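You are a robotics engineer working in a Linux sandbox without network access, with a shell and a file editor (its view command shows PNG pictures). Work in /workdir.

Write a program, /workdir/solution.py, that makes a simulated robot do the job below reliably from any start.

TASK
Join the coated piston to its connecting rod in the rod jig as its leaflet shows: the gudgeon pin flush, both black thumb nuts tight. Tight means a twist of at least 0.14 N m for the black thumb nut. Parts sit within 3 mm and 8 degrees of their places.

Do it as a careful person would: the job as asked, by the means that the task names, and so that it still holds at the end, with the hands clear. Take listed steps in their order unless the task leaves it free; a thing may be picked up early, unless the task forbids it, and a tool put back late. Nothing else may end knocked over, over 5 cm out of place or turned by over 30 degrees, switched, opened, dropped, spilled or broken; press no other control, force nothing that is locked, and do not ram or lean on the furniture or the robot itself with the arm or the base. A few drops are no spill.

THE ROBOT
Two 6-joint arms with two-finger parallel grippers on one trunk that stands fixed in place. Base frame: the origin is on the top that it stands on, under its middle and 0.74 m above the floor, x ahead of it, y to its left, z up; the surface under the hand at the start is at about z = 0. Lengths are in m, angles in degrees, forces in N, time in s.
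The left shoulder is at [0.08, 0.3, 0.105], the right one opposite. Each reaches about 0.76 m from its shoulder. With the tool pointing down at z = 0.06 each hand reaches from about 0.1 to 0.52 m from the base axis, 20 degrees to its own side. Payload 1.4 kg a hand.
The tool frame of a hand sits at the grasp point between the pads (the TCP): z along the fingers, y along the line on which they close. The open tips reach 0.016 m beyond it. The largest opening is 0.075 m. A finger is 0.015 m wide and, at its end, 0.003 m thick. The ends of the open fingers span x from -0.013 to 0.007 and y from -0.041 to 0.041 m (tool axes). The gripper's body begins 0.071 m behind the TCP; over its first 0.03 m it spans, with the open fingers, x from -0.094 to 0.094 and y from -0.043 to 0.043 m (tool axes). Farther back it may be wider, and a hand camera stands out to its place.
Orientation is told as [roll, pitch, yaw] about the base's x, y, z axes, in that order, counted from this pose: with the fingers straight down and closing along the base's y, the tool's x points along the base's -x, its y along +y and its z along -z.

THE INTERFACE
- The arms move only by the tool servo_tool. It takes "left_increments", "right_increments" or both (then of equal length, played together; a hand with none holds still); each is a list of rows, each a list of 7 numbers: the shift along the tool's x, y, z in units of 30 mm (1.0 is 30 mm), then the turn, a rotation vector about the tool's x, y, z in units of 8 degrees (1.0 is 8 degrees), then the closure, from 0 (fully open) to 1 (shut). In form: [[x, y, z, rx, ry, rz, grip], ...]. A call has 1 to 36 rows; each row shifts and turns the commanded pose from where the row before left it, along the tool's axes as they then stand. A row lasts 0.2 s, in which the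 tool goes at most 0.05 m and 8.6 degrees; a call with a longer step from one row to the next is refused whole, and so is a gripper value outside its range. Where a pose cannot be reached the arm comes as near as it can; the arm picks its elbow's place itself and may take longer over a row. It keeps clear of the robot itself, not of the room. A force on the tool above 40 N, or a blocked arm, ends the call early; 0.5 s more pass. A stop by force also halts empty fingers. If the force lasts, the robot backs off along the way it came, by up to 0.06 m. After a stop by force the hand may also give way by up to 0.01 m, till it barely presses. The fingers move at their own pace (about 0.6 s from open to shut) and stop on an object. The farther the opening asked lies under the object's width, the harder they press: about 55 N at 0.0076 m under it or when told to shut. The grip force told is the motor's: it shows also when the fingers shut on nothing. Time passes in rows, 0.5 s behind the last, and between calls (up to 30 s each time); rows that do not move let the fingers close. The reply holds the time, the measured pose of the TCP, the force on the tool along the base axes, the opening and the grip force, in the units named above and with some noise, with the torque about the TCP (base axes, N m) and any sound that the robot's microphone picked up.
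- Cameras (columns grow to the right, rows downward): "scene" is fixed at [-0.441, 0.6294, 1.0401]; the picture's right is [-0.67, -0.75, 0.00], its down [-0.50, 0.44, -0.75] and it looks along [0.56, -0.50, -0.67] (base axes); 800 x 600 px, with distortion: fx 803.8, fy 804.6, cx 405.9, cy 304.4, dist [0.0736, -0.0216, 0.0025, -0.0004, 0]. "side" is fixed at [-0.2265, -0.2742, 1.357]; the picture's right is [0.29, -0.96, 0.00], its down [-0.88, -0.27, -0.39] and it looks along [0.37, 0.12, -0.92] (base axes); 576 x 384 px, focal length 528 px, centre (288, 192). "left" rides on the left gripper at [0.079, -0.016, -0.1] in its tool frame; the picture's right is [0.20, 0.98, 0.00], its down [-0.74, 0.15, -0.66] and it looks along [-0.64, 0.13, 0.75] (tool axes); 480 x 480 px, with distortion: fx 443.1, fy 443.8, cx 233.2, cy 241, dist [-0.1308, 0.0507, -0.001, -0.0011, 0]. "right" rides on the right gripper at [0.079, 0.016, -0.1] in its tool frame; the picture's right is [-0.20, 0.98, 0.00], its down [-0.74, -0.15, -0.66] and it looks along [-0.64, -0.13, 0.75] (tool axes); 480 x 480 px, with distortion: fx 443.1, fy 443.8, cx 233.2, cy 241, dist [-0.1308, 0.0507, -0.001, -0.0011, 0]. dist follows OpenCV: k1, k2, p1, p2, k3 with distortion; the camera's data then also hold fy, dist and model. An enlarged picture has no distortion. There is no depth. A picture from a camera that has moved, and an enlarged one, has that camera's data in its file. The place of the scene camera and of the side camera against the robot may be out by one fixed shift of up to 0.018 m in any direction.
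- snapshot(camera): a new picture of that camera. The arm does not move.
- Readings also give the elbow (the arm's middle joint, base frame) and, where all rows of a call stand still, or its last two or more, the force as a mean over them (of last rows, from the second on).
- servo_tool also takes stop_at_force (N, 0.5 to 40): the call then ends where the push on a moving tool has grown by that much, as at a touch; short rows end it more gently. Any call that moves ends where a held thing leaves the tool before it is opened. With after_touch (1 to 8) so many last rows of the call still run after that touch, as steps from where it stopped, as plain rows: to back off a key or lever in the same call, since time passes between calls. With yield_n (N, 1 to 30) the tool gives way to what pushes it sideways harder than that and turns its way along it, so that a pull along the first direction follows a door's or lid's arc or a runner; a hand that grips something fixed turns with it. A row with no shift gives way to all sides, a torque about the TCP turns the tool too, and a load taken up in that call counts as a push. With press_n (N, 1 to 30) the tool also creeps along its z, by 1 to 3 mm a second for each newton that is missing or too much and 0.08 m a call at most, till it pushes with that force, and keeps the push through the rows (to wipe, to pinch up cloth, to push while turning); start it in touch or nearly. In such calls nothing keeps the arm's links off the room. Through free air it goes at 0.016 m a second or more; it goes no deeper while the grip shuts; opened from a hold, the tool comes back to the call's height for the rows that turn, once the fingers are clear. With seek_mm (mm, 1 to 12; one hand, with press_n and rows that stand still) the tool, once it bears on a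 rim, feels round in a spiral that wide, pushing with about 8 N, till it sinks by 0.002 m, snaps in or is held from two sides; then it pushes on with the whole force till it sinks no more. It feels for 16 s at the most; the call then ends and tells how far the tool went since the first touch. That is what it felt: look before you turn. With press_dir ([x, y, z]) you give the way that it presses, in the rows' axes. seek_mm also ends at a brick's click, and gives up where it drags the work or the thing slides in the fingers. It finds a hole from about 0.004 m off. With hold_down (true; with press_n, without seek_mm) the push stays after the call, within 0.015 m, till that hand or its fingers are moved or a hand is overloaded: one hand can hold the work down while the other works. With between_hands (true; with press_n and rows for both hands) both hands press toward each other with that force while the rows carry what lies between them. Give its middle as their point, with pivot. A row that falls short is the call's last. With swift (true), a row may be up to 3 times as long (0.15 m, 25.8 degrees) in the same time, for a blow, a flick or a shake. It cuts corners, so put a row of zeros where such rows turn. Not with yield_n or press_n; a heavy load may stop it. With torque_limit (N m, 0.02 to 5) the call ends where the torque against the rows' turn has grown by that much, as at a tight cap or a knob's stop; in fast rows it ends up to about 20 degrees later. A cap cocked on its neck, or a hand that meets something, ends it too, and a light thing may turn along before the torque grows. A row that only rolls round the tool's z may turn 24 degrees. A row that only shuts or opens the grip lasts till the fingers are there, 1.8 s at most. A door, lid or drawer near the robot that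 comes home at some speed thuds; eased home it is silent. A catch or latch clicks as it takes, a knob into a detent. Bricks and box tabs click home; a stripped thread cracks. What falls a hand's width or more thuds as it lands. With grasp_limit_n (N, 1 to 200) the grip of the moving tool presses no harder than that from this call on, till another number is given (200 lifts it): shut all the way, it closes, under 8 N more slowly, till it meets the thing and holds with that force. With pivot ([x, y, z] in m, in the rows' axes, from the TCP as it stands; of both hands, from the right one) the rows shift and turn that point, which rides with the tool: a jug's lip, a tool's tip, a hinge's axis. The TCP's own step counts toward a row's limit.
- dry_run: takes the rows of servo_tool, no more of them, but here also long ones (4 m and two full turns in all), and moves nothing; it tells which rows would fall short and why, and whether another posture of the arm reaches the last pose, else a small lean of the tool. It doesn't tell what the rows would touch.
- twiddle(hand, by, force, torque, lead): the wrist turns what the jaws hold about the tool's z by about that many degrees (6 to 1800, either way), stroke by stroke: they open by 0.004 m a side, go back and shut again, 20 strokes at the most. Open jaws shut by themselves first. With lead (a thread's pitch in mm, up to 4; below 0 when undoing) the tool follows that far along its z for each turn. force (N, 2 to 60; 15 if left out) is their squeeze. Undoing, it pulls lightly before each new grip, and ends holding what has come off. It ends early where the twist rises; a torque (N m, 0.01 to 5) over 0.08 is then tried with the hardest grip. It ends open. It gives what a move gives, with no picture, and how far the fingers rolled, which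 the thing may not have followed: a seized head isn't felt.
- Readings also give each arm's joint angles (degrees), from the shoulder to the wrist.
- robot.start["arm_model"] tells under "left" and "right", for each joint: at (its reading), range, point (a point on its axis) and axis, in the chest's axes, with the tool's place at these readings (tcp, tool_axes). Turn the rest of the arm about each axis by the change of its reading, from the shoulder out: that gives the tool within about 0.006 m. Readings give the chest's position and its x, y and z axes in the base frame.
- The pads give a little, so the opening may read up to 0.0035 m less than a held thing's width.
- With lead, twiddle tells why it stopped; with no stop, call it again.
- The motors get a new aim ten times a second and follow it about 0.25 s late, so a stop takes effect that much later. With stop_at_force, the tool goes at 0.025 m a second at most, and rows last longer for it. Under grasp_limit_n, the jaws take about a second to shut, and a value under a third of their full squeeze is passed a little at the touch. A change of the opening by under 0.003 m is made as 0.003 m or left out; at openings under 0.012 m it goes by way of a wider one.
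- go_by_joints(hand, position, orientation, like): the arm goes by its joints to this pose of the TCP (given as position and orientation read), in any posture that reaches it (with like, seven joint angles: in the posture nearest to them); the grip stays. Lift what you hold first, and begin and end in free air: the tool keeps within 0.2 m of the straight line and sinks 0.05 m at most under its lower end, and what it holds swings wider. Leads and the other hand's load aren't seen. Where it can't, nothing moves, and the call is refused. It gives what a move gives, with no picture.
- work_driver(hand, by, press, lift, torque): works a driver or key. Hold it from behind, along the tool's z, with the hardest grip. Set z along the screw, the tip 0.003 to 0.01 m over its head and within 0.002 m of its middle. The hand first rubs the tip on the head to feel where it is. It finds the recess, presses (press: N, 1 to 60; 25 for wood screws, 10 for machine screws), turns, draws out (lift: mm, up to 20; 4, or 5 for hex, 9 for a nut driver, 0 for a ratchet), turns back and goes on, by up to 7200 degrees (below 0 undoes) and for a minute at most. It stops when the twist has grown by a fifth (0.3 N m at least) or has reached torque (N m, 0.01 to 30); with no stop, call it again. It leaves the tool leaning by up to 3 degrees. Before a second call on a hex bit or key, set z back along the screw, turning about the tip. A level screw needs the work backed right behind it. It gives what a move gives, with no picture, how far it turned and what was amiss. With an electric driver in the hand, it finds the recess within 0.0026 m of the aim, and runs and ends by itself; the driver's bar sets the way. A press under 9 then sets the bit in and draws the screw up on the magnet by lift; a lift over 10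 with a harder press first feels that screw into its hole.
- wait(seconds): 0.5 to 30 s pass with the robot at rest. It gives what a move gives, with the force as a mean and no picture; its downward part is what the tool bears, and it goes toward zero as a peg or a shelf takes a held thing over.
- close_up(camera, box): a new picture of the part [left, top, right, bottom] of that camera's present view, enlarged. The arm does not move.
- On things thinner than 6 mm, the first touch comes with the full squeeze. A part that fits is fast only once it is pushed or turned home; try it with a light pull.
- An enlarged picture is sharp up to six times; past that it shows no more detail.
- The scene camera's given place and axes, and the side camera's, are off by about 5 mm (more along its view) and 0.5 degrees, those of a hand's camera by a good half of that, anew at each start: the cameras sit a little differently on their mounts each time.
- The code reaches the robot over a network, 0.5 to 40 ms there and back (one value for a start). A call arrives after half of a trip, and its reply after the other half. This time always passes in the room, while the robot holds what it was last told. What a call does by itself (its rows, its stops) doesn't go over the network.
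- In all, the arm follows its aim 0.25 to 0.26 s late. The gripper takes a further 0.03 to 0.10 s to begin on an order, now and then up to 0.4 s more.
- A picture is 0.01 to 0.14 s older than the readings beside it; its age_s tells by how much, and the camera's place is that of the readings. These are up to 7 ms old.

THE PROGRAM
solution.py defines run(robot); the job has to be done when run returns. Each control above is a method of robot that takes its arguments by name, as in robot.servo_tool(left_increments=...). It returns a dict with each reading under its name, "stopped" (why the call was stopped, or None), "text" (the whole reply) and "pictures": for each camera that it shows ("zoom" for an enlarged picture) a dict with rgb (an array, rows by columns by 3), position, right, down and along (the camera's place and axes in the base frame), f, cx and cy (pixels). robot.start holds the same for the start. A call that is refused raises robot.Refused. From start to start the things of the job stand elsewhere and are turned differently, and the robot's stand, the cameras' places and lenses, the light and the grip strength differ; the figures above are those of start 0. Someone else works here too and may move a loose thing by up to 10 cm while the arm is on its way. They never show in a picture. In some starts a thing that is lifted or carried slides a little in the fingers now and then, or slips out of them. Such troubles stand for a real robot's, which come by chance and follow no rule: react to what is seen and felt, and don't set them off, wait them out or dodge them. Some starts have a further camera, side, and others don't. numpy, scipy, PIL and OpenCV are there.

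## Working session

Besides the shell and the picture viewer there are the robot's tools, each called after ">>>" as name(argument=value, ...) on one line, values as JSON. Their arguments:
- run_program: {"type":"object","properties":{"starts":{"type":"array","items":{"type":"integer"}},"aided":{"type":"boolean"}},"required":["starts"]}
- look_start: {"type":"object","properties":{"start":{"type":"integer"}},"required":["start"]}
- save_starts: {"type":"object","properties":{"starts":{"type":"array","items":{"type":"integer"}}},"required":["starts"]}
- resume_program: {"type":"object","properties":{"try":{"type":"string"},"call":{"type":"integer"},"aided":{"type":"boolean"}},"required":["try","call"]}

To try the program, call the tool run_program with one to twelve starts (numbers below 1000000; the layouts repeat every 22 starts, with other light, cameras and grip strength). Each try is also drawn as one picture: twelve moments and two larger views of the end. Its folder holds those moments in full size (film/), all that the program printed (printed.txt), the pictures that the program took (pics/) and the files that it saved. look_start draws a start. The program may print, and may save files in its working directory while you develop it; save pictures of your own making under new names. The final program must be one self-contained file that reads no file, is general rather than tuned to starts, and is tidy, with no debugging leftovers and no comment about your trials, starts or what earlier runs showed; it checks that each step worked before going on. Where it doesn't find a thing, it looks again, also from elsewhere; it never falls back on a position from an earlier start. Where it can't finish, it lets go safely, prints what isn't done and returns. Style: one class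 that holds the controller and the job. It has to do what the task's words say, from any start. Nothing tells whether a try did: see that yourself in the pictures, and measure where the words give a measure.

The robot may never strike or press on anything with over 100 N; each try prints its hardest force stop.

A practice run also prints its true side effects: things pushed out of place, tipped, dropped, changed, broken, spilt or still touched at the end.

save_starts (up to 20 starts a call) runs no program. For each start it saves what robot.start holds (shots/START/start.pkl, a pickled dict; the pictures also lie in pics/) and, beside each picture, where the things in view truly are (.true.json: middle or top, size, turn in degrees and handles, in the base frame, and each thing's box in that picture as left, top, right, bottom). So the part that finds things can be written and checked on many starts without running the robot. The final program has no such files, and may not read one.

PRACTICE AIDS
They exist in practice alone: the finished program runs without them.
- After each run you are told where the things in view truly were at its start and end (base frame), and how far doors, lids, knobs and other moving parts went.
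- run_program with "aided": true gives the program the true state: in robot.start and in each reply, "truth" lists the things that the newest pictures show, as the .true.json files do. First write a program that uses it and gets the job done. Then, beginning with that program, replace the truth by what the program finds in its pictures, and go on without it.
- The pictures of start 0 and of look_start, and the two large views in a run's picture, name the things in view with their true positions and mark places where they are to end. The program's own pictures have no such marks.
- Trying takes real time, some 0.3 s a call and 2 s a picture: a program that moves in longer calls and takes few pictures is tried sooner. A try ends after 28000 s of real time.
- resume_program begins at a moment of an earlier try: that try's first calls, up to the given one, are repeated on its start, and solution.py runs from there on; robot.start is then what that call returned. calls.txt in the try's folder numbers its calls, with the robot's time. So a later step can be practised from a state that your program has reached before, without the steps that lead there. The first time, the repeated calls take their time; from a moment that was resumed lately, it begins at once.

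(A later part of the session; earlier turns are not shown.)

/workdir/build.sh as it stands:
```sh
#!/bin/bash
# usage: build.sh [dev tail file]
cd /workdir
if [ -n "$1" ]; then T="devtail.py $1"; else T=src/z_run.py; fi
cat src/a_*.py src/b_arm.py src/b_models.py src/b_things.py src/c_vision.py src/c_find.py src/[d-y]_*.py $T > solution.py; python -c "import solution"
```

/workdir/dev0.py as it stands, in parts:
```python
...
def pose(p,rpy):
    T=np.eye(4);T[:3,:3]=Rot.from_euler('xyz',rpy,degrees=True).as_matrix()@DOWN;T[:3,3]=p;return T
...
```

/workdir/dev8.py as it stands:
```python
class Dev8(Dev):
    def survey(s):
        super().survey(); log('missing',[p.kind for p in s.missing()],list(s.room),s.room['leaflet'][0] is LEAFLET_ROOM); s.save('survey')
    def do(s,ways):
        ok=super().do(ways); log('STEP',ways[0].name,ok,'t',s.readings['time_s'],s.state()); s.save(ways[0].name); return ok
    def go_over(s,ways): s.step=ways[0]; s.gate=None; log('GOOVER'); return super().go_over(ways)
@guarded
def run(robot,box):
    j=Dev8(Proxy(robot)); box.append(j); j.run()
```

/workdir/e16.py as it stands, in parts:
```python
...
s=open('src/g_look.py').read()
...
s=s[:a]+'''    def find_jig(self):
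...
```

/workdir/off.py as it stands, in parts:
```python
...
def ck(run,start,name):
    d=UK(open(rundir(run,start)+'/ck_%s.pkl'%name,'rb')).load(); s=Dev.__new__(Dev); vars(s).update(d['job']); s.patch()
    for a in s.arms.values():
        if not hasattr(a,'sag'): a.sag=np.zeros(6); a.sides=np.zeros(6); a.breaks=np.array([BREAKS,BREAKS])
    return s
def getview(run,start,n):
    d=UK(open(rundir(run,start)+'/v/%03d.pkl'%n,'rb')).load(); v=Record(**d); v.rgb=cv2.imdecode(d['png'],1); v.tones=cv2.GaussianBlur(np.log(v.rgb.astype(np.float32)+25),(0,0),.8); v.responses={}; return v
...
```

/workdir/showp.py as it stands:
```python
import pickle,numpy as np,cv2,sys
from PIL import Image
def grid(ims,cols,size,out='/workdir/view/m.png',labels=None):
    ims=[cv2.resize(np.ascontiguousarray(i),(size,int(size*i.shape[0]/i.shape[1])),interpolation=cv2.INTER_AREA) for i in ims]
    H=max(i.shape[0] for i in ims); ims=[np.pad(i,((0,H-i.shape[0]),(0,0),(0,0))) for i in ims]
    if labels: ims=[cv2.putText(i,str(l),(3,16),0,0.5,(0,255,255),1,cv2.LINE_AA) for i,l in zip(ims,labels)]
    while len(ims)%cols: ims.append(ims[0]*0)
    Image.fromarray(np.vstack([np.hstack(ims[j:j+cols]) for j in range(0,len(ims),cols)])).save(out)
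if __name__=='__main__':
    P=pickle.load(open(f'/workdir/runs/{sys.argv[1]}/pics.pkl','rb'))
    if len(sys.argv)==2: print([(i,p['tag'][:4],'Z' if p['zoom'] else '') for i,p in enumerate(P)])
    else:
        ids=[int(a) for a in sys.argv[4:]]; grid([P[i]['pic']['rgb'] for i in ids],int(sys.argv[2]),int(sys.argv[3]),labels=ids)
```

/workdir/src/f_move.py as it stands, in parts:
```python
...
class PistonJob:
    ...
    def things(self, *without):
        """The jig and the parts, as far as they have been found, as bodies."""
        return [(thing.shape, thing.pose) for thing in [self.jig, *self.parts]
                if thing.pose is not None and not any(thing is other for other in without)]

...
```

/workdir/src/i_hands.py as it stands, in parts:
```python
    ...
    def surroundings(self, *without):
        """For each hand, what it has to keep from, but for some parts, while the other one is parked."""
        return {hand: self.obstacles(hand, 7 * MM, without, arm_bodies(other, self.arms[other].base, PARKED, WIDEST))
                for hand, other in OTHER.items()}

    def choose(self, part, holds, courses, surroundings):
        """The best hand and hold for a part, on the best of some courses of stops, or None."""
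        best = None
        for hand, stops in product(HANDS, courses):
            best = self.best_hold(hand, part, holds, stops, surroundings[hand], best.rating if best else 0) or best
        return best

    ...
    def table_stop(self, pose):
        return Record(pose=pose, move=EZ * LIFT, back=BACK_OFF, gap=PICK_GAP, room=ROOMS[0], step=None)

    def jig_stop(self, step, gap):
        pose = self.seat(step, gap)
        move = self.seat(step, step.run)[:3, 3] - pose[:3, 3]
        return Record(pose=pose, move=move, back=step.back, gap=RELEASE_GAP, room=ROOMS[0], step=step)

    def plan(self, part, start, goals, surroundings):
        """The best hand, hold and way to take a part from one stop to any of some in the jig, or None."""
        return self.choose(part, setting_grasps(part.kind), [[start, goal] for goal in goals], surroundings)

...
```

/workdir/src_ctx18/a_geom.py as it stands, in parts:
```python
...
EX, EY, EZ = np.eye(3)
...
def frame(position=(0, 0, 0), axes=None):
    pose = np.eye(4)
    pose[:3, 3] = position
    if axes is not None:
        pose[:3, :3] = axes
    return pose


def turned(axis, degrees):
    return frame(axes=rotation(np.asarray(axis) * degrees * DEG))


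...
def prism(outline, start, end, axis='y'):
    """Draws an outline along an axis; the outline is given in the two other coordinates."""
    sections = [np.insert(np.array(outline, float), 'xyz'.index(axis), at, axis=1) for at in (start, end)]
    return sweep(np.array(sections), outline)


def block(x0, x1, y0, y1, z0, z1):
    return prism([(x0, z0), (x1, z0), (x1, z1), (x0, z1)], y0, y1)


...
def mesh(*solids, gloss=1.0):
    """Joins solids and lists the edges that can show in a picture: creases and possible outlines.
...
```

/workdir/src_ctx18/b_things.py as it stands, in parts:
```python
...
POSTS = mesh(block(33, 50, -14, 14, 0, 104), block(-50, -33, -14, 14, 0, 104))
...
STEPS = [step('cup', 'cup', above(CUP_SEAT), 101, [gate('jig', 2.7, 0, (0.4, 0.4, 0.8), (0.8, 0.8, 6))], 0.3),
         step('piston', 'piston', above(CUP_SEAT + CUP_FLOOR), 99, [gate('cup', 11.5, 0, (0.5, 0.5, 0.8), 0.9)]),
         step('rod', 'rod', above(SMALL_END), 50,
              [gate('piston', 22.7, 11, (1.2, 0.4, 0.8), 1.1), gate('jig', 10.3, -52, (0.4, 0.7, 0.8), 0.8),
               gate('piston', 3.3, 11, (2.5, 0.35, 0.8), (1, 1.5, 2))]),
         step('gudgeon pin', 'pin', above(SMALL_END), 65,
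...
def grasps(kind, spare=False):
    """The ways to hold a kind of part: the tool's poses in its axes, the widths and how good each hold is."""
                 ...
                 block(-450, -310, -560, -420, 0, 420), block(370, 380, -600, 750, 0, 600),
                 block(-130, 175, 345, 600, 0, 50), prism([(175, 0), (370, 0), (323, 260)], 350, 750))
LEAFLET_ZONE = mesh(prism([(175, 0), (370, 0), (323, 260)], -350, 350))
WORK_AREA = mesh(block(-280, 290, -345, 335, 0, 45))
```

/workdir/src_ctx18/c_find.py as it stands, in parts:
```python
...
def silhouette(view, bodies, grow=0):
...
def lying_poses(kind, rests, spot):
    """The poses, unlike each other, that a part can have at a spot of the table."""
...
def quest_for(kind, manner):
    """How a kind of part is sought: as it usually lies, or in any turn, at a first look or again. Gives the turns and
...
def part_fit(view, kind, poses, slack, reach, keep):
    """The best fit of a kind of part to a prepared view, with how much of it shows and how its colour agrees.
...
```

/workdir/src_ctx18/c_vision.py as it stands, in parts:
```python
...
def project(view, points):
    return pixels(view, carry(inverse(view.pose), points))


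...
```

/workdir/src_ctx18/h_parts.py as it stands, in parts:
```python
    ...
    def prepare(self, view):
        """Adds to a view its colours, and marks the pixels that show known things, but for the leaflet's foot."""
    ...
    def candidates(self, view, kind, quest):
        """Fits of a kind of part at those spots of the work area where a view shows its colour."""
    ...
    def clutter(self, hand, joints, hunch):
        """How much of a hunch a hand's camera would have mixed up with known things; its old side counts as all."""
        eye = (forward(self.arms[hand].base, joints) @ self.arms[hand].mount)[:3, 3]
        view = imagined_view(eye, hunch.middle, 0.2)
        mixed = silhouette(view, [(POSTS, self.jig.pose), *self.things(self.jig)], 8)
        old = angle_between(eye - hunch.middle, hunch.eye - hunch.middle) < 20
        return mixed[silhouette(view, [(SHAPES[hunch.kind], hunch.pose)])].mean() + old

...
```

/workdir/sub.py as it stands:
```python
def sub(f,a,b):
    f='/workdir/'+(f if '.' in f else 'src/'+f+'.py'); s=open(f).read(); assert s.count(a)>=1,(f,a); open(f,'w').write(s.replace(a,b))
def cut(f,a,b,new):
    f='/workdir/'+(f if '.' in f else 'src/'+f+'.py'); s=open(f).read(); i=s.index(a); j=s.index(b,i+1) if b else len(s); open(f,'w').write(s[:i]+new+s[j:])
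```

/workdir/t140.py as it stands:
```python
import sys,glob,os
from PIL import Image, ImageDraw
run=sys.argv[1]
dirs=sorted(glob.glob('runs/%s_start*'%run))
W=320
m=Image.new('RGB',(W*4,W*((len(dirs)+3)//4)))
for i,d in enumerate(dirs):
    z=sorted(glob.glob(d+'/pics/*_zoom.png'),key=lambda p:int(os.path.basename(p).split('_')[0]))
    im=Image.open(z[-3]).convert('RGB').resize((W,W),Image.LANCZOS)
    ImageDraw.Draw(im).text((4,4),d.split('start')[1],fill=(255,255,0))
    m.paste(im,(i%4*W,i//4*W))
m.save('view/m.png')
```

View /workdir/view/m.png

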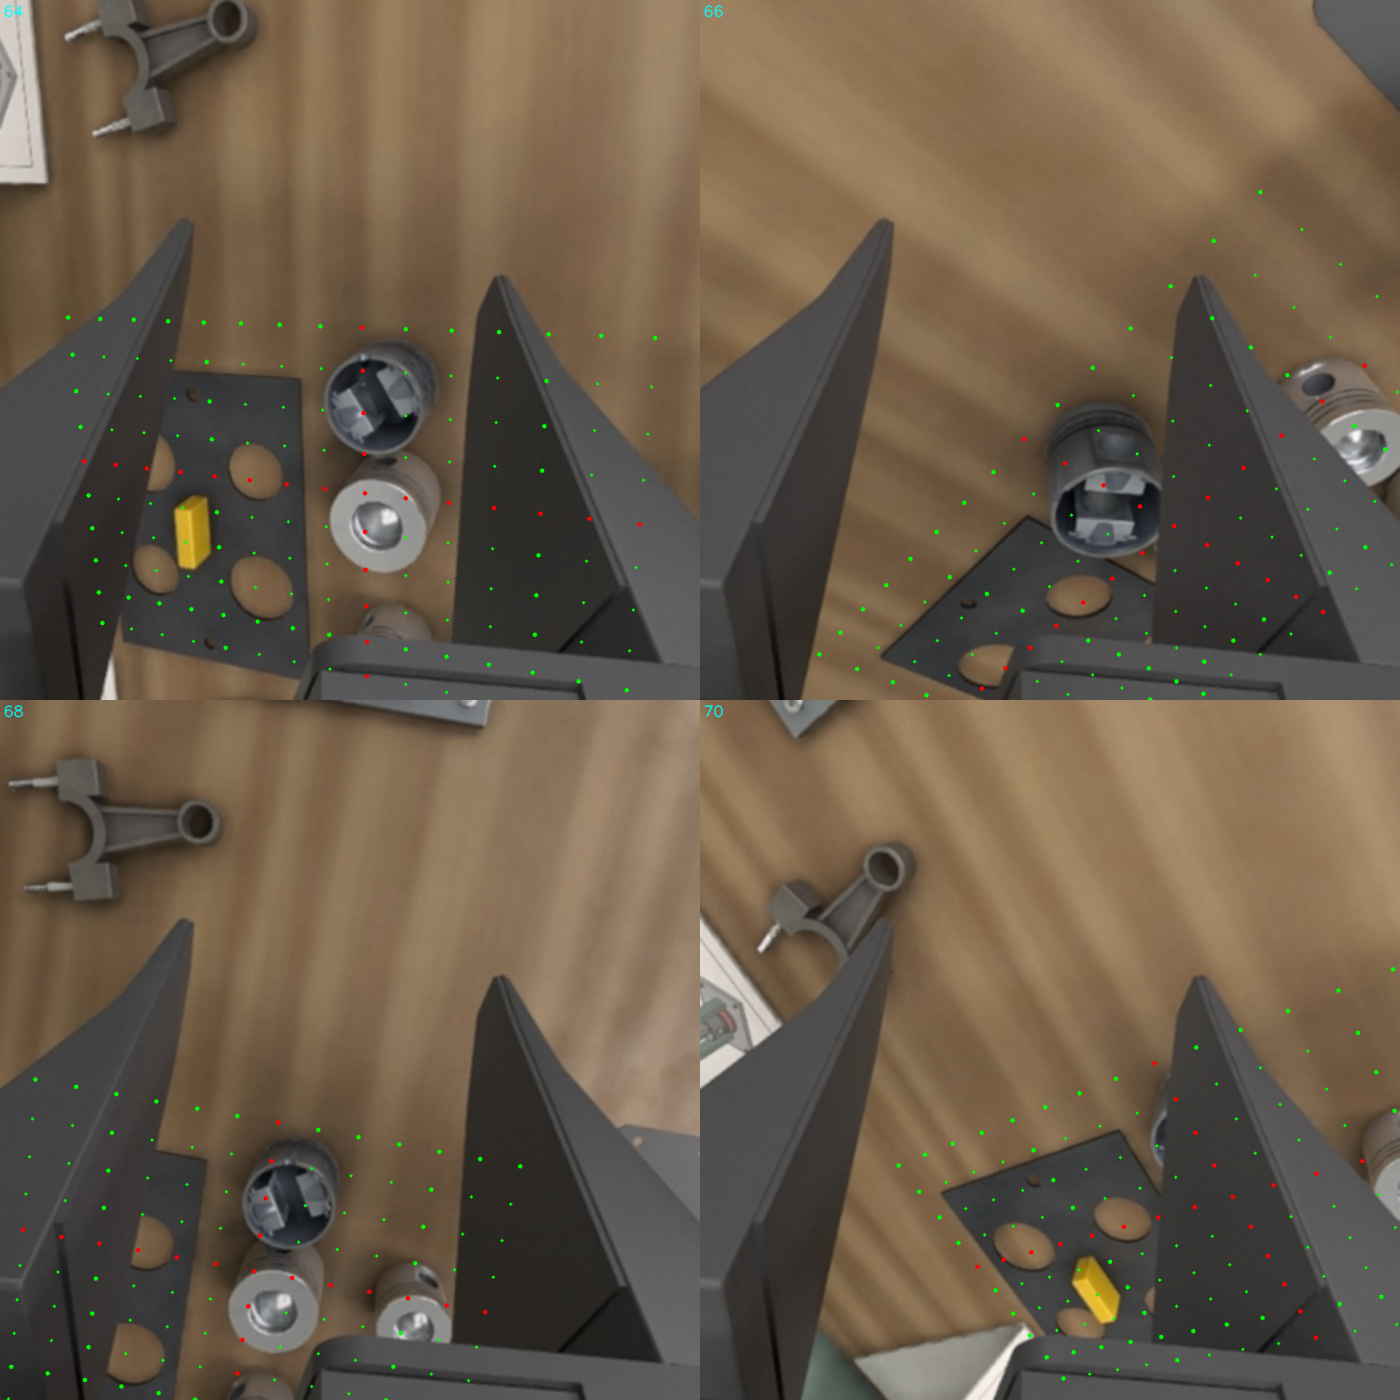

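```bash
cd /workdir && cat > e61.py <<'E'
from sub import *
sub('b_things',"""                 block(-130, 175, 345, 600, 0, 50), prism([(175, 0), (370, 0), (323, 260)], 350, 750))""",
"""                 block(-127, 14, 364, 600, 0, 50), block(33, 192, 330, 600, 0, 6), block(90, 135, 400, 465, 0, 32),
                 prism([(175, 0), (370, 0), (323, 260)], 350, 750))""")
sub('b_things',"WORK_AREA = mesh(block(-280, 290, -345, 335, 0, 45))","WORK_AREA = mesh(block(-280, 290, -345, 360, 0, 45))")
sub('h_parts',"mixed = silhouette(view, [(POSTS, self.jig.pose), *self.things(self.jig)], 8)","mixed = silhouette(view, [(POSTS, self.jig.pose), self.room['furniture'], *self.things(self.jig)], 8)")
E
python e61.py && ./build.sh dev8.py && cat > t163.py <<'E'
from off import *
from multiprocessing import Pool
def one(n):
    j=ck(53,452443,'cup')
    part=[p for p in j.parts if p.kind=='piston'][0]; part.pose=None
    try: v=getview(53,452443,n)
    except Exception: return ''
    j.prepare(v)
    if v.focal[0]>600:
        if n not in (80,81,83,99,101,108,109): return ''
        q=quest_for('piston','thorough'); mid=np.array([.273,.257,.02])
        b=part_fit(v,'piston',lying_poses('piston',q.rests,mid),q.slack,0.012,4)
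        return 'close %d score %.2f shown %.2f colour %.2f around %.2f'%(n,b.score,b.shown,b.colour,b.around)
    c=j.candidates(v,'piston',quest_for('piston','thorough'))
    u=project(v,np.array([.273,.257,.02]))
    return 'whole %d %s px %s '%(n,v.camera,u.round())+' ; '.join('%s s%.2f sh%.2f m%.2f'%((b.pose[:3,3]*1e3).round(),b.score,b.shown,b.merit) for b in c[:2]) if (c or ((u>0)&(u<480)).all()) else ''
with Pool(4) as P:
    for r in P.imap(one,list(range(64,116))+list(range(124,160))):
        if r: print(r,flush=True)
E
time python t163.py
```

```text
whole 64 left px [264. 266.] [273. 260.  -1.] s0.57 sh0.87 m0.69 ; [273. 260.  -1.] s0.56 sh0.87 m0.68
whole 65 left px [134. 422.] 
whole 66 left px [274. 324.] [273. 259.  -1.] s0.59 sh0.65 m0.61 ; [273. 259.  -0.] s0.59 sh0.65 m0.61
whole 68 left px [203. 332.] [274. 259.  -0.] s0.59 sh0.78 m0.67 ; [275. 259.  -0.] s0.59 sh0.78 m0.66
whole 70 left px [347. 284.] 
whole 74 left px [319. 275.] 
whole 78 left px [375. 411.] 
whole 79 left px [164. 316.] [274. 257.  -0.] s0.58 sh0.97 m0.72 ; [276. 257.  -2.] s0.58 sh0.97 m0.69
close 80 score 0.51 shown 0.98 colour 0.99 around 0.02
close 81 score 0.51 shown 0.98 colour 0.99 around 0.02
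whole 82 left px [235. 149.] [270. 258.  -1.] s0.66 sh0.95 m0.83 ; [270. 258.  -1.] s0.65 sh0.95 m0.82
close 83 score 0.59 shown 0.96 colour 1.00 around 0.00
whole 88 right px [249. 272.] [262. 257.   6.] s0.36 sh0.60 m0.31
whole 89 left px [226. 352.] [277. 260.  -3.] s0.56 sh0.72 m0.61 ; [276. 258.  -2.] s0.55 sh0.72 m0.61
whole 90 left px [195. 301.] [274. 259.  -1.] s0.57 sh0.66 m0.59 ; [276. 260.  -5.] s0.54 sh0.68 m0.57
whole 91 left px [111. 285.] 
whole 93 left px [236. 377.] [275. 259.  -2.] s0.56 sh0.69 m0.60 ; [273. 247.  10.] s0.51 sh0.72 m0.51
whole 95 left px [ 90. 144.] [275. 259.   1.] s0.56 sh0.83 m0.63 ; [280. 246.  -6.] s0.53 sh0.78 m0.43
whole 98 left px [ 85. 143.] [276. 260.  -2.] s0.71 sh0.93 m0.88 ; [278. 256.  -1.] s0.62 sh0.91 m0.75
close 99 score 0.58 shown 0.95 colour 1.00 around 0.02
whole 100 left px [230. 161.] [272. 254.  -3.] s0.50 sh0.78 m0.56 ; [272. 253.  -4.] s0.49 sh0.78 m0.56
close 101 score 0.50 shown 0.78 colour 0.99 around 0.00
whole 102 left px [ 45. 472.] 
whole 107 left px [284. 281.] [268. 261.  -3.] s0.72 sh0.96 m0.81 ; [269. 263.  -2.] s0.72 sh0.95 m0.81
close 108 score 0.52 shown 0.99 colour 0.99 around 0.02
close 109 score 0.52 shown 0.99 colour 0.99 around 0.02
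whole 115 right px [288. 460.] 
whole 125 right px [ 73. 463.] 
whole 126 right px [339.   1.] 
whole 131 right px [106.  23.] [272. 259.   9.] s0.53 sh0.68 m0.55 ; [278. 260.  -4.] s0.41 sh0.76 m0.41
whole 132 right px [454. 257.] 
Still running in the background as job /tmp/bash_jobs.1000/ead962bd80de (pid 16667).
```

```bash
kill -- -$(cat /tmp/bash_jobs.1000/ead962bd80de/pid); cd /workdir && cat > t164.py <<'E'
from off import *
j=ck(53,452443,'cup')
part=[p for p in j.parts if p.kind=='piston'][0]
ways=STEPS[1]; goals=[j.jig_stop(s,s.drop) for s in ways]
for yaw in (0,30,60,90,120,150):
    part.pose=frame((.273,.258,0))@turned(EZ,yaw)
    t=time.time(); p=j.plan(part,j.table_stop(part.pose),goals,j.surroundings(part))
    q=j.choose(part,grasps('piston',True),[[j.table_stop(part.pose)]],j.surroundings(part))
    print(yaw,p and (p.hand,round(p.rating,1)),q and (q.hand,round(q.rating,1)),round(time.time()-t,1),flush=True)
E
OMP_NUM_THREADS=1 timeout 200 python t164.py
```

```text
0 ('left', np.float64(14.0)) ('left', np.float64(11.3)) 5.5
30 None ('left', np.float64(14.7)) 0.9
60 ('left', np.float64(16.0)) ('left', np.float64(14.9)) 1.0
90 ('left', np.float64(18.9)) ('left', np.float64(14.9)) 0.6
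120 ('left', np.float64(18.9)) ('left', np.float64(14.9)) 0.6
150 ('left', np.float64(18.7)) ('left', np.float64(14.9)) 0.5
```

```bash
cd /workdir && grep -n "TROUBLE" -B14 -A6 runs/053_start501140/log.txt | cut -c1-190 | head -70; OMP_NUM_THREADS=1 timeout 200 python t140.py 053
```

```text
230-  #155 r [-0.36 -1.22 24.98 |-0.49  0.08 -0.76]  jig 64/570 0.0 cup 72/76 0.1 pis 59/327 0.1 rod 61/420 0.1
231-  settle False 8 4.0 -> [-0.44  0.77 -2.60 | 0.47 -0.20  0.86] F [-2.8, 1.5, -1.5]
232-  #156 l [-0.24 -1.75 23.68 |-0.40  0.19 -0.84]  jig 68/336 0.2 rod 68/546 0.1
233-  #157 r [-0.29 -1.55 23.52 |-0.39  0.16 -0.90]  jig 63/555 0.0 cup 72/77 0.3 pis 56/314 0.2 rod 61/417 0.3
234-  settle False 1 4.3 -> [ 0.15  1.51 -3.90 | 0.35 -0.08  0.90] F [-2.5, 2.3, -2.4]
235-  SHOVE [ 0.    3.2   2.38  7.86 -0.18 -0.02] left [ 0.90  0.63 -3.75 | 0.94  0.46  0.25] F [0.1, 0.3, -2.5]
236-  settle False 1 2.1 -> [ 0.06  1.39  1.52 | 0.74  0.17 -0.40] F [-1.0, 2.7, -1.4]
237-  #158 l [ 0.99 -2.62 23.52 |-0.75 -0.11  0.53]  jig 71/354 0.7 rod 68/554 0.1
238-  #159 r [ 1.01 -2.75 23.51 |-0.79 -0.13  0.48]  jig 64/527 0.1 cup 69/79 0.2 pis 58/306 0.3 rod 62/425 0.2
239-  settle False 1 4.4 -> [-0.52  1.79 -3.96 | 0.74  0.27 -0.52] F [-0.3, 1.5, -2.7]
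240-  SHOVE [ 0.    4.01  3.   10.03 -0.26 -0.05] left [-0.25  1.25 -3.53 | 1.04  0.59  0.30] F [-1.9, 2.3, -3.2]
241-  settle False 8 4.7 -> [ 0.35  0.19 -2.15 |-0.13  0.14  0.32] F [0.0, 0.0, -2.3]
242-  #160 l [-1.25  0.76 27.11 |-0.04 -0.10 -0.35]  jig 66/243 0.9 rod 67/550 0.2
243-  #161 r [-1.28  0.96 27.15 |-0.08 -0.05 -0.38]  jig 64/585 0.0 cup 63/78 3.0 pis 55/330 1.7 rod 61/404 0.2
244:TROUBLE the rod did not go in
245-REGROUP rod
246-  #162 l   rod 56/547 0.8
247-  settle True 4 2.3 -> [-0.33  1.13 -0.41 |-0.40  0.25  0.33] F [1.0, 0.9, -2.3]
248-  grip left 67.0 -> 67.1 0.0
249-  #163 l   rod 53/396 1.8
250-  ident rod True 0.5 #165 score 0.56 shown 1.00 colour 0.85 around 0.00 [170.87  -3.45  13.01]
--
336-  #218 r [-0.48 -0.52  3.20 | 0.30 -0.41 -0.62]  jig 41/464 0.3 cup 51/33 0.3 pis 42/175 0.7 rod* 54/362 5.2
337-  settle True 1 2.4 -> [-0.41  0.24 -0.38 |-0.41  0.20  0.27] F [1.5, -1.8, -2.1]
338-  #219 l [ 2.51  0.23  5.59 | 0.46 -0.57 -0.11]  jig 66/479 0.4 rod* 65/521 5.0
339-  #220 r [ 0.41 -0.43  1.43 | 0.36 -0.24  0.29]  !jig 41/473 0.1 cup 51/33 0.6 pis 42/178 0.5 rod* 54/353 4.8
340- through
341-  grip left 67.0 -> 67.1 0.0
342-  #221 l [ 2.94 -1.13  0.44 |-0.10 -1.63  1.06]  jig 62/271 1.5 rod 67/377 2.2
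343-  #222 r [ 0.04 -0.53 -3.29 |-0.13 -0.84  3.09]  !jig 39/502 0.1 cup 52/34 0.8 pis 46/170 1.5 rod* 57/359 5.0
344-  bearings #223 r True  jig 63/467 1.9 AFTER !jig 39/502 0.1 cup 52/34 0.8 pis 46/170 1.5 rod* 57/359 5.0
345- watcher True az 162 el 26 d 319
346-  bearings #224 l True  jig 65/596 4.1 
347- watcher True az 49 el 54 d 285
348-  #225 l [ 1.23 -0.79 -2.02 | 0.04 -1.56  3.18]  jig 67/756 0.1 cup 68/82 2.8 pis 46/400 5.3 rod* 60/466 3.4
349-  #226 r [ 4.09  0.54  0.05 |-0.03 -2.19  2.67]  jig 63/618 0.4 cup 69/58 0.8 pis 54/257 6.1 rod* 57/349 3.9
350:TROUBLE the rod does not sit right
351-REGROUP rod
352-  bearings #227 r True  jig 66/418 2.2 
353- watcher True az 170 el 24 d 280
354-  bearings #228 l True  jig 63/606 1.1 
355- watcher True az 85 el 59 d 264
356-  #229 l [ 2.88 -0.61 -0.01 |-0.80 -1.59  2.91]  jig 64/721 0.2 cup 58/105 1.2 pis 42/421 0.7 rod 60/462 1.0
```

View /workdir/view/m.png

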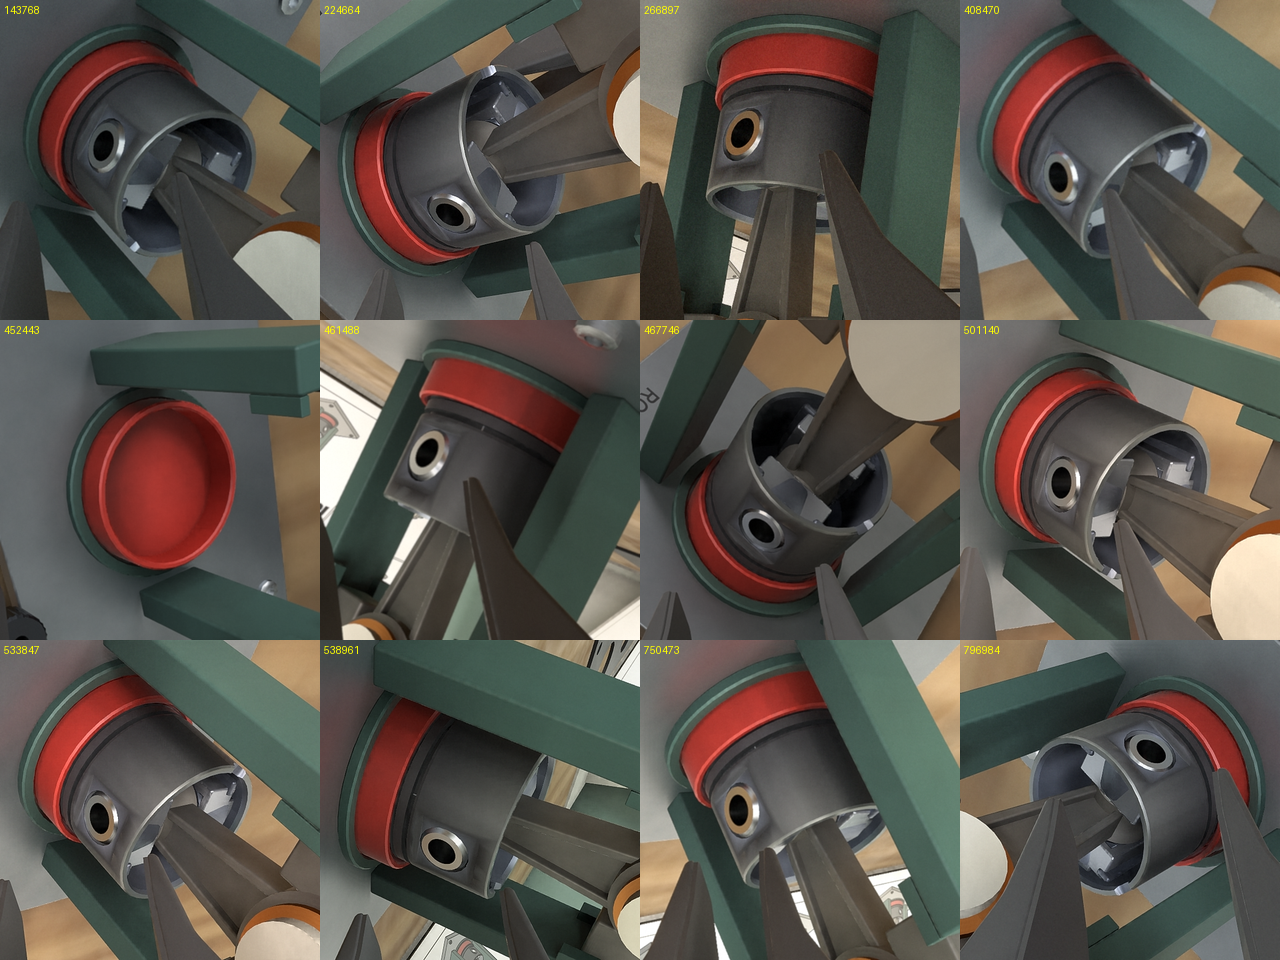

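```bash
cd /workdir && ./build.sh && cp solution.py final_054.py && awk 'length>125' solution.py; grep -n "open(\|pickle\|imwrite\|\.save(\|truth\|import " solution.py; python -m pyflakes solution.py 2>&1 | head; wc -l solution.py; head -30 solution.py; tail -8 solution.py; for s in 123736 914735 225653 456947 708513 243876 80987 127711 877022 164745 254389; do ls -d runs/*_start$s 2>/dev/null; echo -n "$((s%22)) "; done
```

```text
8:from contextlib import suppress
9:from functools import cache
10:from itertools import chain, islice, product
11:from types import SimpleNamespace as Record
13:import cv2
14:import numpy as np
15:from scipy.linalg import block_diag
16:from scipy.ndimage import maximum_filter
17:from scipy.sparse.csgraph import dijkstra
18:from scipy.spatial import ConvexHull, cKDTree
19:from scipy.spatial.transform import Rotation
python3.13: No module named pyflakes
2651 solution.py
"""Joins the coated piston to its connecting rod in the rod jig, in the leaflet's order.

Everything is found by fitting the edges of small meshes to the pictures. One Kalman filter keeps the parts' poses and
the arms' and cameras' errors, and learns from each sighting. One hand carries a part while the other one's camera
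watches it from the side, and short pulses bring the soft joints to rest within the fit's play. After a mishap the
hands are emptied, the part is looked for again and the step begins afresh.
"""
from contextlib import suppress
from functools import cache
from itertools import chain, islice, product
from types import SimpleNamespace as Record

import cv2
import numpy as np
from scipy.linalg import block_diag
from scipy.ndimage import maximum_filter
from scipy.sparse.csgraph import dijkstra
from scipy.spatial import ConvexHull, cKDTree
from scipy.spatial.transform import Rotation

MM = 1e-3
DEG = np.pi / 180
EX, EY, EZ = np.eye(3)
DOWN = np.diag([-1.0, 1.0, -1.0])
FINE_WEIGHTS = np.array([1, 1, 1, 0.03, 0.03, 0.03])


# ---------------------------------------------------------------- poses

def rotation(vector):
            print('Giving up: %s.' % trouble)
        self.let_go()
        left = ', '.join(dict.fromkeys(ways[0].name for _, ways in tasks))
        print('Not done: %s.' % left if left else 'The piston is on its rod: the pin is flush and both nuts are tight.')


def run(robot):
    PistonJob(robot).run()
8 19 21 7 3 6 5 1 14 9 3 
```

>>> run_program(starts=[452443,123736,914735,225653,456947,708513,243876,80987,127711,877022,164745,254389])

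```text
start 452443: the program ran to its end; ended at 3063 s after 2262 calls; force stops 0; side effects: none; picture: runs/054_start452443/film.png
truly, at the start (base frame, m): 
truly, at the end (base frame, m): crown guard middle [0.295, -0.06, 0.016], turned 35.0 degrees; coated piston middle [0.294, -0.06, 0.034], turned 0.0 degrees; connecting rod middle [0.295, -0.06, 0.086], turned 179.0 degrees; gudgeon pin middle [0.295, -0.06, 0.04], turned 180.0 degrees; bearing shell middle [0.294, -0.06, 0.103], turned -1.0 degrees; shell keeper middle [0.294, -0.061, 0.112], turned -1.0 degrees; bearing shell middle [0.294, -0.06, 0.123], turned 179.0 degrees; rod cap middle [0.294, -0.06, 0.125], turned -1.0 degrees; black thumb nut middle [0.322, -0.06, 0.14], turned -179.0 degrees; black thumb nut middle [0.266, -0.06, 0.139], turned -18.0 degrees; wide bright piston middle [0.277, 0.335, 0.023], turned 10.0 degrees; steel piston pin middle [0.272, -0.53, 0.167], turned 0.0 degrees; steel piston pin middle [0.346, -0.53, 0.167], turned 0.0 degrees; narrow bright piston middle [0.195, 0.335, 0.02], turned -20.0 degrees; ribbed parts rest middle [0.215, -0.26, 0.005], turned -90.0 degrees; narrow bright piston middle [0.277, 0.43, 0.02], turned -130.0 degrees
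At the rod: the rod does not lie as it seemed to.
At the far nut: the hand was held up on its way to the nut.
At the far nut: the far nut did not go in.
The piston is on its rod: the pin is flush and both nuts are tight.

start 123736: the program ran to its end; ended at 2624 s after 1592 calls; force stops 0; side effects: rod rod is still touched; rod shell1 is still touched; picture: runs/054_start123736/film.png
truly, at the start (base frame, m): 
truly, at the end (base frame, m): crown guard middle [0.295, -0.06, 0.016], turned 85.0 degrees; coated piston middle [0.156, 0.107, 0.036], turned -144.0 degrees; connecting rod middle [0.195, 0.136, 0.056], turned 35.0 degrees; gudgeon pin middle [0.16, 0.11, 0.042], turned -144.0 degrees; bearing shell middle [0.208, 0.146, 0.066], turned 39.0 degrees; shell keeper middle [0.215, 0.152, 0.064], turned -142.0 degrees; bearing shell middle [0.223, 0.158, 0.063], turned -140.0 degrees; rod cap middle [0.484, -0.128, 0.013], turned -87.0 degrees; black thumb nut middle [0.185, -0.012, 0.01], turned -18.0 degrees; black thumb nut middle [0.137, -0.152, 0.01], turned -144.0 degrees; narrow bright piston middle [0.195, 0.335, 0.02], turned -20.0 degrees; wide bright piston middle [0.277, 0.335, 0.023], turned 10.0 degrees; steel piston pin middle [0.272, -0.53, 0.167], turned 0.0 degrees; steel piston pin middle [0.346, -0.53, 0.167], turned 0.0 degrees; wide bright piston middle [0.195, 0.43, 0.023], turned -65.0 degrees; narrow bright piston middle [0.277, 0.43, 0.02], turned -130.0 degrees
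At the piston: the piston is not where it was.
At the piston: the piston has jammed.
At the gudgeon pin: the pin does not lie as it seemed to.
At the cap: the cap is not in the hand.
At the cap: a cap was not found.
At the cap: the cap is not where it was.
At the cap: the cap is not in the hand.
At the cap: the cap is not in the hand.
At the cap: the cap was lost from sight.
At the cap: the cap was held up on its way down.
At the cap: the cap was held up on its way down.
At the cap: no spot was found for the cap.
In letting go: no spot was found for the cap.
In letting go: no spot was found for the cap.
In letting go: no spot was found for the cap.
In letting go: no spot was found for the cap.
In letting go: no spot was found for the cap.
In letting go: no spot was found for the cap.
In letting go: no spot was found for the cap.
In letting go: no spot was found for the cap.
In letting go: no spot was found for the cap.
Not done: cap, near nut, far nut, gudgeon pin.

start 914735: the program ran to its end; ended at 2442 s after 1627 calls; force stops 0; side effects: none; picture: runs/054_start914735/film.png
truly, at the start (base frame, m): 
truly, at the end (base frame, m): crown guard middle [0.295, -0.11, 0.016], turned -50.0 degrees; coated piston middle [0.296, -0.11, 0.034], turned 180.0 degrees; connecting rod middle [0.296, -0.11, 0.086], turned -180.0 degrees; gudgeon pin middle [0.295, -0.11, 0.04], turned 180.0 degrees; bearing shell middle [0.296, -0.111, 0.103], turned -180.0 degrees; shell keeper middle [0.296, -0.111, 0.112], turned 0.0 degrees; bearing shell middle [0.296, -0.111, 0.123], turned -180.0 degrees; rod cap middle [0.295, -0.111, 0.125], turned 180.0 degrees; black thumb nut middle [0.324, -0.11, 0.139], turned 163.0 degrees; black thumb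 nut middle [0.268, -0.111, 0.14], turned 121.0 degrees; wide bright piston middle [0.277, 0.285, 0.023], turned 10.0 degrees; narrow bright piston middle [0.277, 0.38, 0.02], turned -130.0 degrees; mask plate middle [0.407, 0.322, 0.013], turned -90.0 degrees; narrow bright piston middle [0.195, 0.285, 0.02], turned -20.0 degrees; ribbed parts rest middle [0.215, -0.31, 0.005], turned -90.0 degrees; steel piston pin middle [0.346, -0.58, 0.167], turned 0.0 degrees
At the cup: the cup is not where it was.
At the piston: the piston has slid in the fingers.
The piston is on its rod: the pin is flush and both nuts are tight.

start 225653: the program ran to its end; ended at 2181 s after 1417 calls; force stops 0; side effects: none; picture: runs/054_start225653/film.png
truly, at the start (base frame, m): 
truly, at the end (base frame, m): crown guard middle [0.346, -0.21, 0.016], turned -113.0 degrees; coated piston middle [0.345, -0.21, 0.034], turned 0.0 degrees; connecting rod middle [0.345, -0.21, 0.086], turned -180.0 degrees; gudgeon pin middle [0.345, -0.21, 0.04], turned 0.0 degrees; bearing shell middle [0.346, -0.21, 0.103], turned -180.0 degrees; shell keeper middle [0.346, -0.21, 0.112], turned 0.0 degrees; bearing shell middle [0.346, -0.21, 0.123], turned -180.0 degrees; rod cap middle [0.346, -0.21, 0.125], turned -180.0 degrees; black thumb nut middle [0.318, -0.21, 0.14], turned -86.0 degrees; black thumb nut middle [0.374, -0.21, 0.139], turned -73.0 degrees; wide bright piston middle [0.245, 0.28, 0.023], turned -65.0 degrees; narrow bright piston middle [0.327, 0.28, 0.02], turned -130.0 degrees; wide bright piston middle [0.327, 0.185, 0.023], turned 10.0 degrees; narrow bright piston middle [0.245, 0.185, 0.02], turned -20.0 degrees; ribbed parts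 rest middle [0.265, -0.41, 0.005], turned -90.0 degrees; marking pallet middle [0.345, 0.46, 0.045], turned -90.0 degrees
At the cap: the cap is not where it was.
The piston is on its rod: the pin is flush and both nuts are tight.

start 456947: the program ran to its end; ended at 2084 s after 1357 calls; force stops 0; side effects: none; picture: runs/054_start456947/film.png
truly, at the start (base frame, m): 
truly, at the end (base frame, m): crown guard middle [0.296, -0.06, 0.016], turned -40.0 degrees; coated piston middle [0.296, -0.061, 0.034], turned -1.0 degrees; connecting rod middle [0.296, -0.061, 0.086], turned 180.0 degrees; gudgeon pin middle [0.296, -0.061, 0.04], turned 180.0 degrees; bearing shell middle [0.296, -0.061, 0.103], turned 0.0 degrees; shell keeper middle [0.295, -0.061, 0.112], turned 180.0 degrees; bearing shell middle [0.295, -0.061, 0.123], turned 180.0 degrees; rod cap middle [0.295, -0.061, 0.125], turned 180.0 degrees; black thumb nut middle [0.323, -0.061, 0.14], turned 30.0 degrees; black thumb nut middle [0.267, -0.061, 0.139], turned -7.0 degrees; wide bright piston middle [0.277, 0.335, 0.023], turned 10.0 degrees; steel piston pin middle [0.346, -0.53, 0.167], turned 0.0 degrees; steel piston pin middle [0.272, -0.53, 0.167], turned 0.0 degrees; narrow bright piston middle [0.277, 0.43, 0.02], turned -130.0 degrees; ribbed parts rest middle [0.215, -0.26, 0.005], turned -90.0 degrees; grey pin tray middle [0.29, -0.55, 0.143], turned 0.0 degrees
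At the upper shell: the shell is not in the hand.
The piston is on its rod: the pin is flush and both nuts are tight.

start 708513: the program ran to its end; ended at 2020 s after 1341 calls; force stops 0; side effects: none; picture: runs/054_start708513/film.png
truly, at the start (base frame, m): 
truly, at the end (base frame, m): crown guard middle [0.345, -0.11, 0.016], turned 125.0 degrees; coated piston middle [0.345, -0.109, 0.034], turned -1.0 degrees; connecting rod middle [0.345, -0.109, 0.086], turned -180.0 degrees; gudgeon pin middle [0.345, -0.11, 0.04], turned 0.0 degrees; bearing shell middle [0.345, -0.11, 0.103], turned -180.0 degrees; shell keeper middle [0.346, -0.11, 0.112], turned 0.0 degrees; bearing shell middle [0.346, -0.11, 0.123], turned 179.0 degrees; rod cap middle [0.345, -0.11, 0.125], turned 0.0 degrees; black thumb nut middle [0.318, -0.109, 0.14], turned -134.0 degrees; black thumb nut middle [0.374, -0.109, 0.139], turned -125.0 degrees; wide bright piston middle [0.327, 0.285, 0.023], turned 10.0 degrees; narrow bright piston middle [0.245, 0.285, 0.02], turned -20.0 degrees; wide bright piston middle [0.245, 0.38, 0.023], turned -65.0 degrees; narrow bright piston middle [0.327, 0.38, 0.02], turned -130.0 degrees; ribbed parts rest middle [0.265, -0.31, 0.005], turned -90.0 degrees; steel piston pin middle [0.322, -0.58, 0.167], turned 0.0 degrees
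The piston is on its rod: the pin is flush and both nuts are tight.

start 243876: the program ran to its end; ended at 2097 s after 1391 calls; force stops 0; side effects: none; picture: runs/054_start243876/film.png
truly, at the start (base frame, m): 
truly, at the end (base frame, m): crown guard middle [0.295, -0.06, 0.016], turned 147.0 degrees; coated piston middle [0.295, -0.06, 0.034], turned 0.0 degrees; connecting rod middle [0.295, -0.06, 0.086], turned 179.0 degrees; gudgeon pin middle [0.295, -0.059, 0.04], turned 179.0 degrees; bearing shell middle [0.294, -0.06, 0.103], turned -1.0 degrees; shell keeper middle [0.294, -0.061, 0.112], turned 179.0 degrees; bearing shell middle [0.294, -0.06, 0.123], turned 179.0 degrees; rod cap middle [0.294, -0.06, 0.125], turned 179.0 degrees; black thumb nut middle [0.266, -0.06, 0.139], turned 72.0 degrees; black thumb nut middle [0.322, -0.06, 0.14], turned 63.0 degrees; wide bright piston middle [0.277, 0.335, 0.023], turned 10.0 degrees; steel piston pin middle [0.272, -0.53, 0.167], turned 0.0 degrees; steel piston pin middle [0.346, -0.53, 0.167], turned 0.0 degrees; narrow bright piston middle [0.195, 0.335, 0.02], turned -20.0 degrees; narrow bright piston middle [0.277, 0.43, 0.02], turned -130.0 degrees; ribbed parts rest middle [0.215, -0.26, 0.005], turned -90.0 degrees
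The piston is on its rod: the pin is flush and both nuts are tight.

start 80987: the program ran to its end; ended at 2164 s after 1371 calls; force stops 0; side effects: none; picture: runs/054_start80987/film.png
truly, at the start (base frame, m): 
truly, at the end (base frame, m): crown guard middle [0.345, -0.21, 0.016], turned -139.0 degrees; coated piston middle [0.345, -0.21, 0.034], turned 0.0 degrees; connecting rod middle [0.345, -0.21, 0.086], turned 179.0 degrees; gudgeon pin middle [0.345, -0.21, 0.04], turned 0.0 degrees; bearing shell middle [0.346, -0.21, 0.103], turned 179.0 degrees; shell keeper middle [0.346, -0.21, 0.112], turned -1.0 degrees; bearing shell middle [0.346, -0.21, 0.123], turned -1.0 degrees; rod cap middle [0.345, -0.21, 0.125], turned 179.0 degrees; black thumb nut middle [0.374, -0.21, 0.139], turned 153.0 degrees; black thumb nut middle [0.318, -0.21, 0.14], turned -89.0 degrees; narrow bright piston middle [0.327, 0.28, 0.02], turned -130.0 degrees; wide bright piston middle [0.245, 0.28, 0.023], turned -65.0 degrees; wide bright piston middle [0.327, 0.185, 0.023], turned 10.0 degrees; narrow bright piston middle [0.245, 0.185, 0.02], turned -20.0 degrees; ribbed parts rest middle [0.265, -0.41, 0.005], turned -90.0 degrees; marking pallet middle [0.345, 0.46, 0.045], turned -90.0 degrees
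The piston is on its rod: the pin is flush and both nuts are tight.

start 127711: the program ran to its end; ended at 2580 s after 1878 calls; force stops 0; side effects: none; picture: runs/054_start127711/film.png
truly, at the start (base frame, m): 
truly, at the end (base frame, m): crown guard middle [0.295, -0.06, 0.016], turned 121.0 degrees; coated piston middle [0.295, -0.06, 0.034], turned -1.0 degrees; connecting rod middle [0.296, -0.06, 0.086], turned -179.0 degrees; gudgeon pin middle [0.295, -0.06, 0.04], turned -1.0 degrees; bearing shell middle [0.296, -0.061, 0.103], turned 1.0 degrees; shell keeper middle [0.296, -0.061, 0.112], turned -179.0 degrees; bearing shell middle [0.295, -0.061, 0.123], turned -179.0 degrees; rod cap middle [0.296, -0.06, 0.125], turned -180.0 degrees; black thumb nut middle [0.324, -0.06, 0.139], turned -147.0 degrees; black thumb nut middle [0.268, -0.06, 0.14], turned -39.0 degrees; wide bright piston middle [0.277, 0.335, 0.023], turned 10.0 degrees; steel piston pin middle [0.272, -0.53, 0.167], turned 0.0 degrees; steel piston pin middle [0.346, -0.53, 0.167], turned 0.0 degrees; narrow bright piston middle [0.195, 0.335, 0.02], turned -20.0 degrees; narrow bright piston middle [0.277, 0.43, 0.02], turned -130.0 degrees; ribbed parts rest middle [0.215, -0.26, 0.005], turned -90.0 degrees
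The piston is on its rod: the pin is flush and both nuts are tight.

start 877022: the program ran to its end; ended at 2323 s after 1550 calls; force stops 0; side effects: none; picture: runs/054_start877022/film.png
truly, at the start (base frame, m): 
truly, at the end (base frame, m): crown guard middle [0.344, -0.11, 0.016], turned -23.0 degrees; coated piston middle [0.345, -0.11, 0.034], turned 0.0 degrees; connecting rod middle [0.345, -0.11, 0.086], turned -180.0 degrees; gudgeon pin middle [0.345, -0.111, 0.04], turned 180.0 degrees; bearing shell middle [0.344, -0.111, 0.103], turned -180.0 degrees; shell keeper middle [0.344, -0.111, 0.112], turned 0.0 degrees; bearing shell middle [0.344, -0.111, 0.123], turned -180.0 degrees; rod cap middle [0.344, -0.111, 0.125], turned 0.0 degrees; black thumb nut middle [0.316, -0.111, 0.139], turned -32.0 degrees; black thumb nut middle [0.372, -0.11, 0.14], turned -130.0 degrees; wide bright piston middle [0.327, 0.285, 0.023], turned 10.0 degrees; narrow bright piston middle [0.245, 0.285, 0.02], turned -20.0 degrees; narrow bright piston middle [0.327, 0.38, 0.02], turned -130.0 degrees; ribbed parts rest middle [0.265, -0.31, 0.005], turned -90.0 degrees; steel piston pin middle [0.322, -0.58, 0.167], turned 0.0 degrees; mask plate middle [0.457, 0.322, 0.013], turned -90.0 degrees
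The piston is on its rod: the pin is flush and both nuts are tight.

start 164745: the program ran to its end; ended at 2371 s after 1680 calls; force stops 0; side effects: none; picture: runs/054_start164745/film.png
truly, at the start (base frame, m): 
truly, at the end (base frame, m): crown guard middle [0.345, -0.11, 0.016], turned -34.0 degrees; coated piston middle [0.344, -0.11, 0.034], turned 179.0 degrees; connecting rod middle [0.345, -0.11, 0.086], turned 180.0 degrees; gudgeon pin middle [0.345, -0.11, 0.04], turned -1.0 degrees; bearing shell middle [0.344, -0.11, 0.103], turned 180.0 degrees; shell keeper middle [0.344, -0.11, 0.112], turned 180.0 degrees; bearing shell middle [0.344, -0.11, 0.123], turned 179.0 degrees; rod cap middle [0.344, -0.11, 0.125], turned -1.0 degrees; black thumb nut middle [0.316, -0.11, 0.139], turned 60.0 degrees; black thumb nut middle [0.372, -0.11, 0.14], turned 7.0 degrees; wide bright piston middle [0.327, 0.285, 0.023], turned 10.0 degrees; narrow bright piston middle [0.245, 0.285, 0.02], turned -20.0 degrees; wide bright piston middle [0.245, 0.38, 0.023], turned -65.0 degrees; narrow bright piston middle [0.327, 0.38, 0.02], turned -130.0 degrees; ribbed parts rest middle [0.265, -0.31, 0.005], turned -90.0 degrees; steel piston pin middle [0.322, -0.58, 0.167], turned 0.0 degrees
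The piston is on its rod: the pin is flush and both nuts are tight.

start 254389: the program ran to its end; ended at 2193 s after 1458 calls; force stops 0; side effects: none; picture: runs/054_start254389/film.png
truly, at the start (base frame, m): 
truly, at the end (base frame, m): crown guard middle [0.345, -0.11, 0.016], turned -164.0 degrees; coated piston middle [0.345, -0.11, 0.034], turned -1.0 degrees; connecting rod middle [0.345, -0.11, 0.086], turned -180.0 degrees; gudgeon pin middle [0.345, -0.11, 0.04], turned 0.0 degrees; bearing shell middle [0.346, -0.11, 0.103], turned -180.0 degrees; shell keeper middle [0.346, -0.11, 0.112], turned 0.0 degrees; bearing shell middle [0.346, -0.11, 0.123], turned -179.0 degrees; rod cap middle [0.346, -0.11, 0.125], turned 0.0 degrees; black thumb nut middle [0.318, -0.11, 0.14], turned -130.0 degrees; black thumb nut middle [0.374, -0.11, 0.139], turned 67.0 degrees; wide bright piston middle [0.327, 0.285, 0.023], turned 10.0 degrees; narrow bright piston middle [0.245, 0.285, 0.02], turned -20.0 degrees; wide bright piston middle [0.245, 0.38, 0.023], turned -65.0 degrees; narrow bright piston middle [0.327, 0.38, 0.02], turned -130.0 degrees; ribbed parts rest middle [0.265, -0.31, 0.005], turned -90.0 degrees; steel piston pin middle [0.322, -0.58, 0.167], turned 0.0 degrees
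The piston is on its rod: the pin is flush and both nuts are tight.
```

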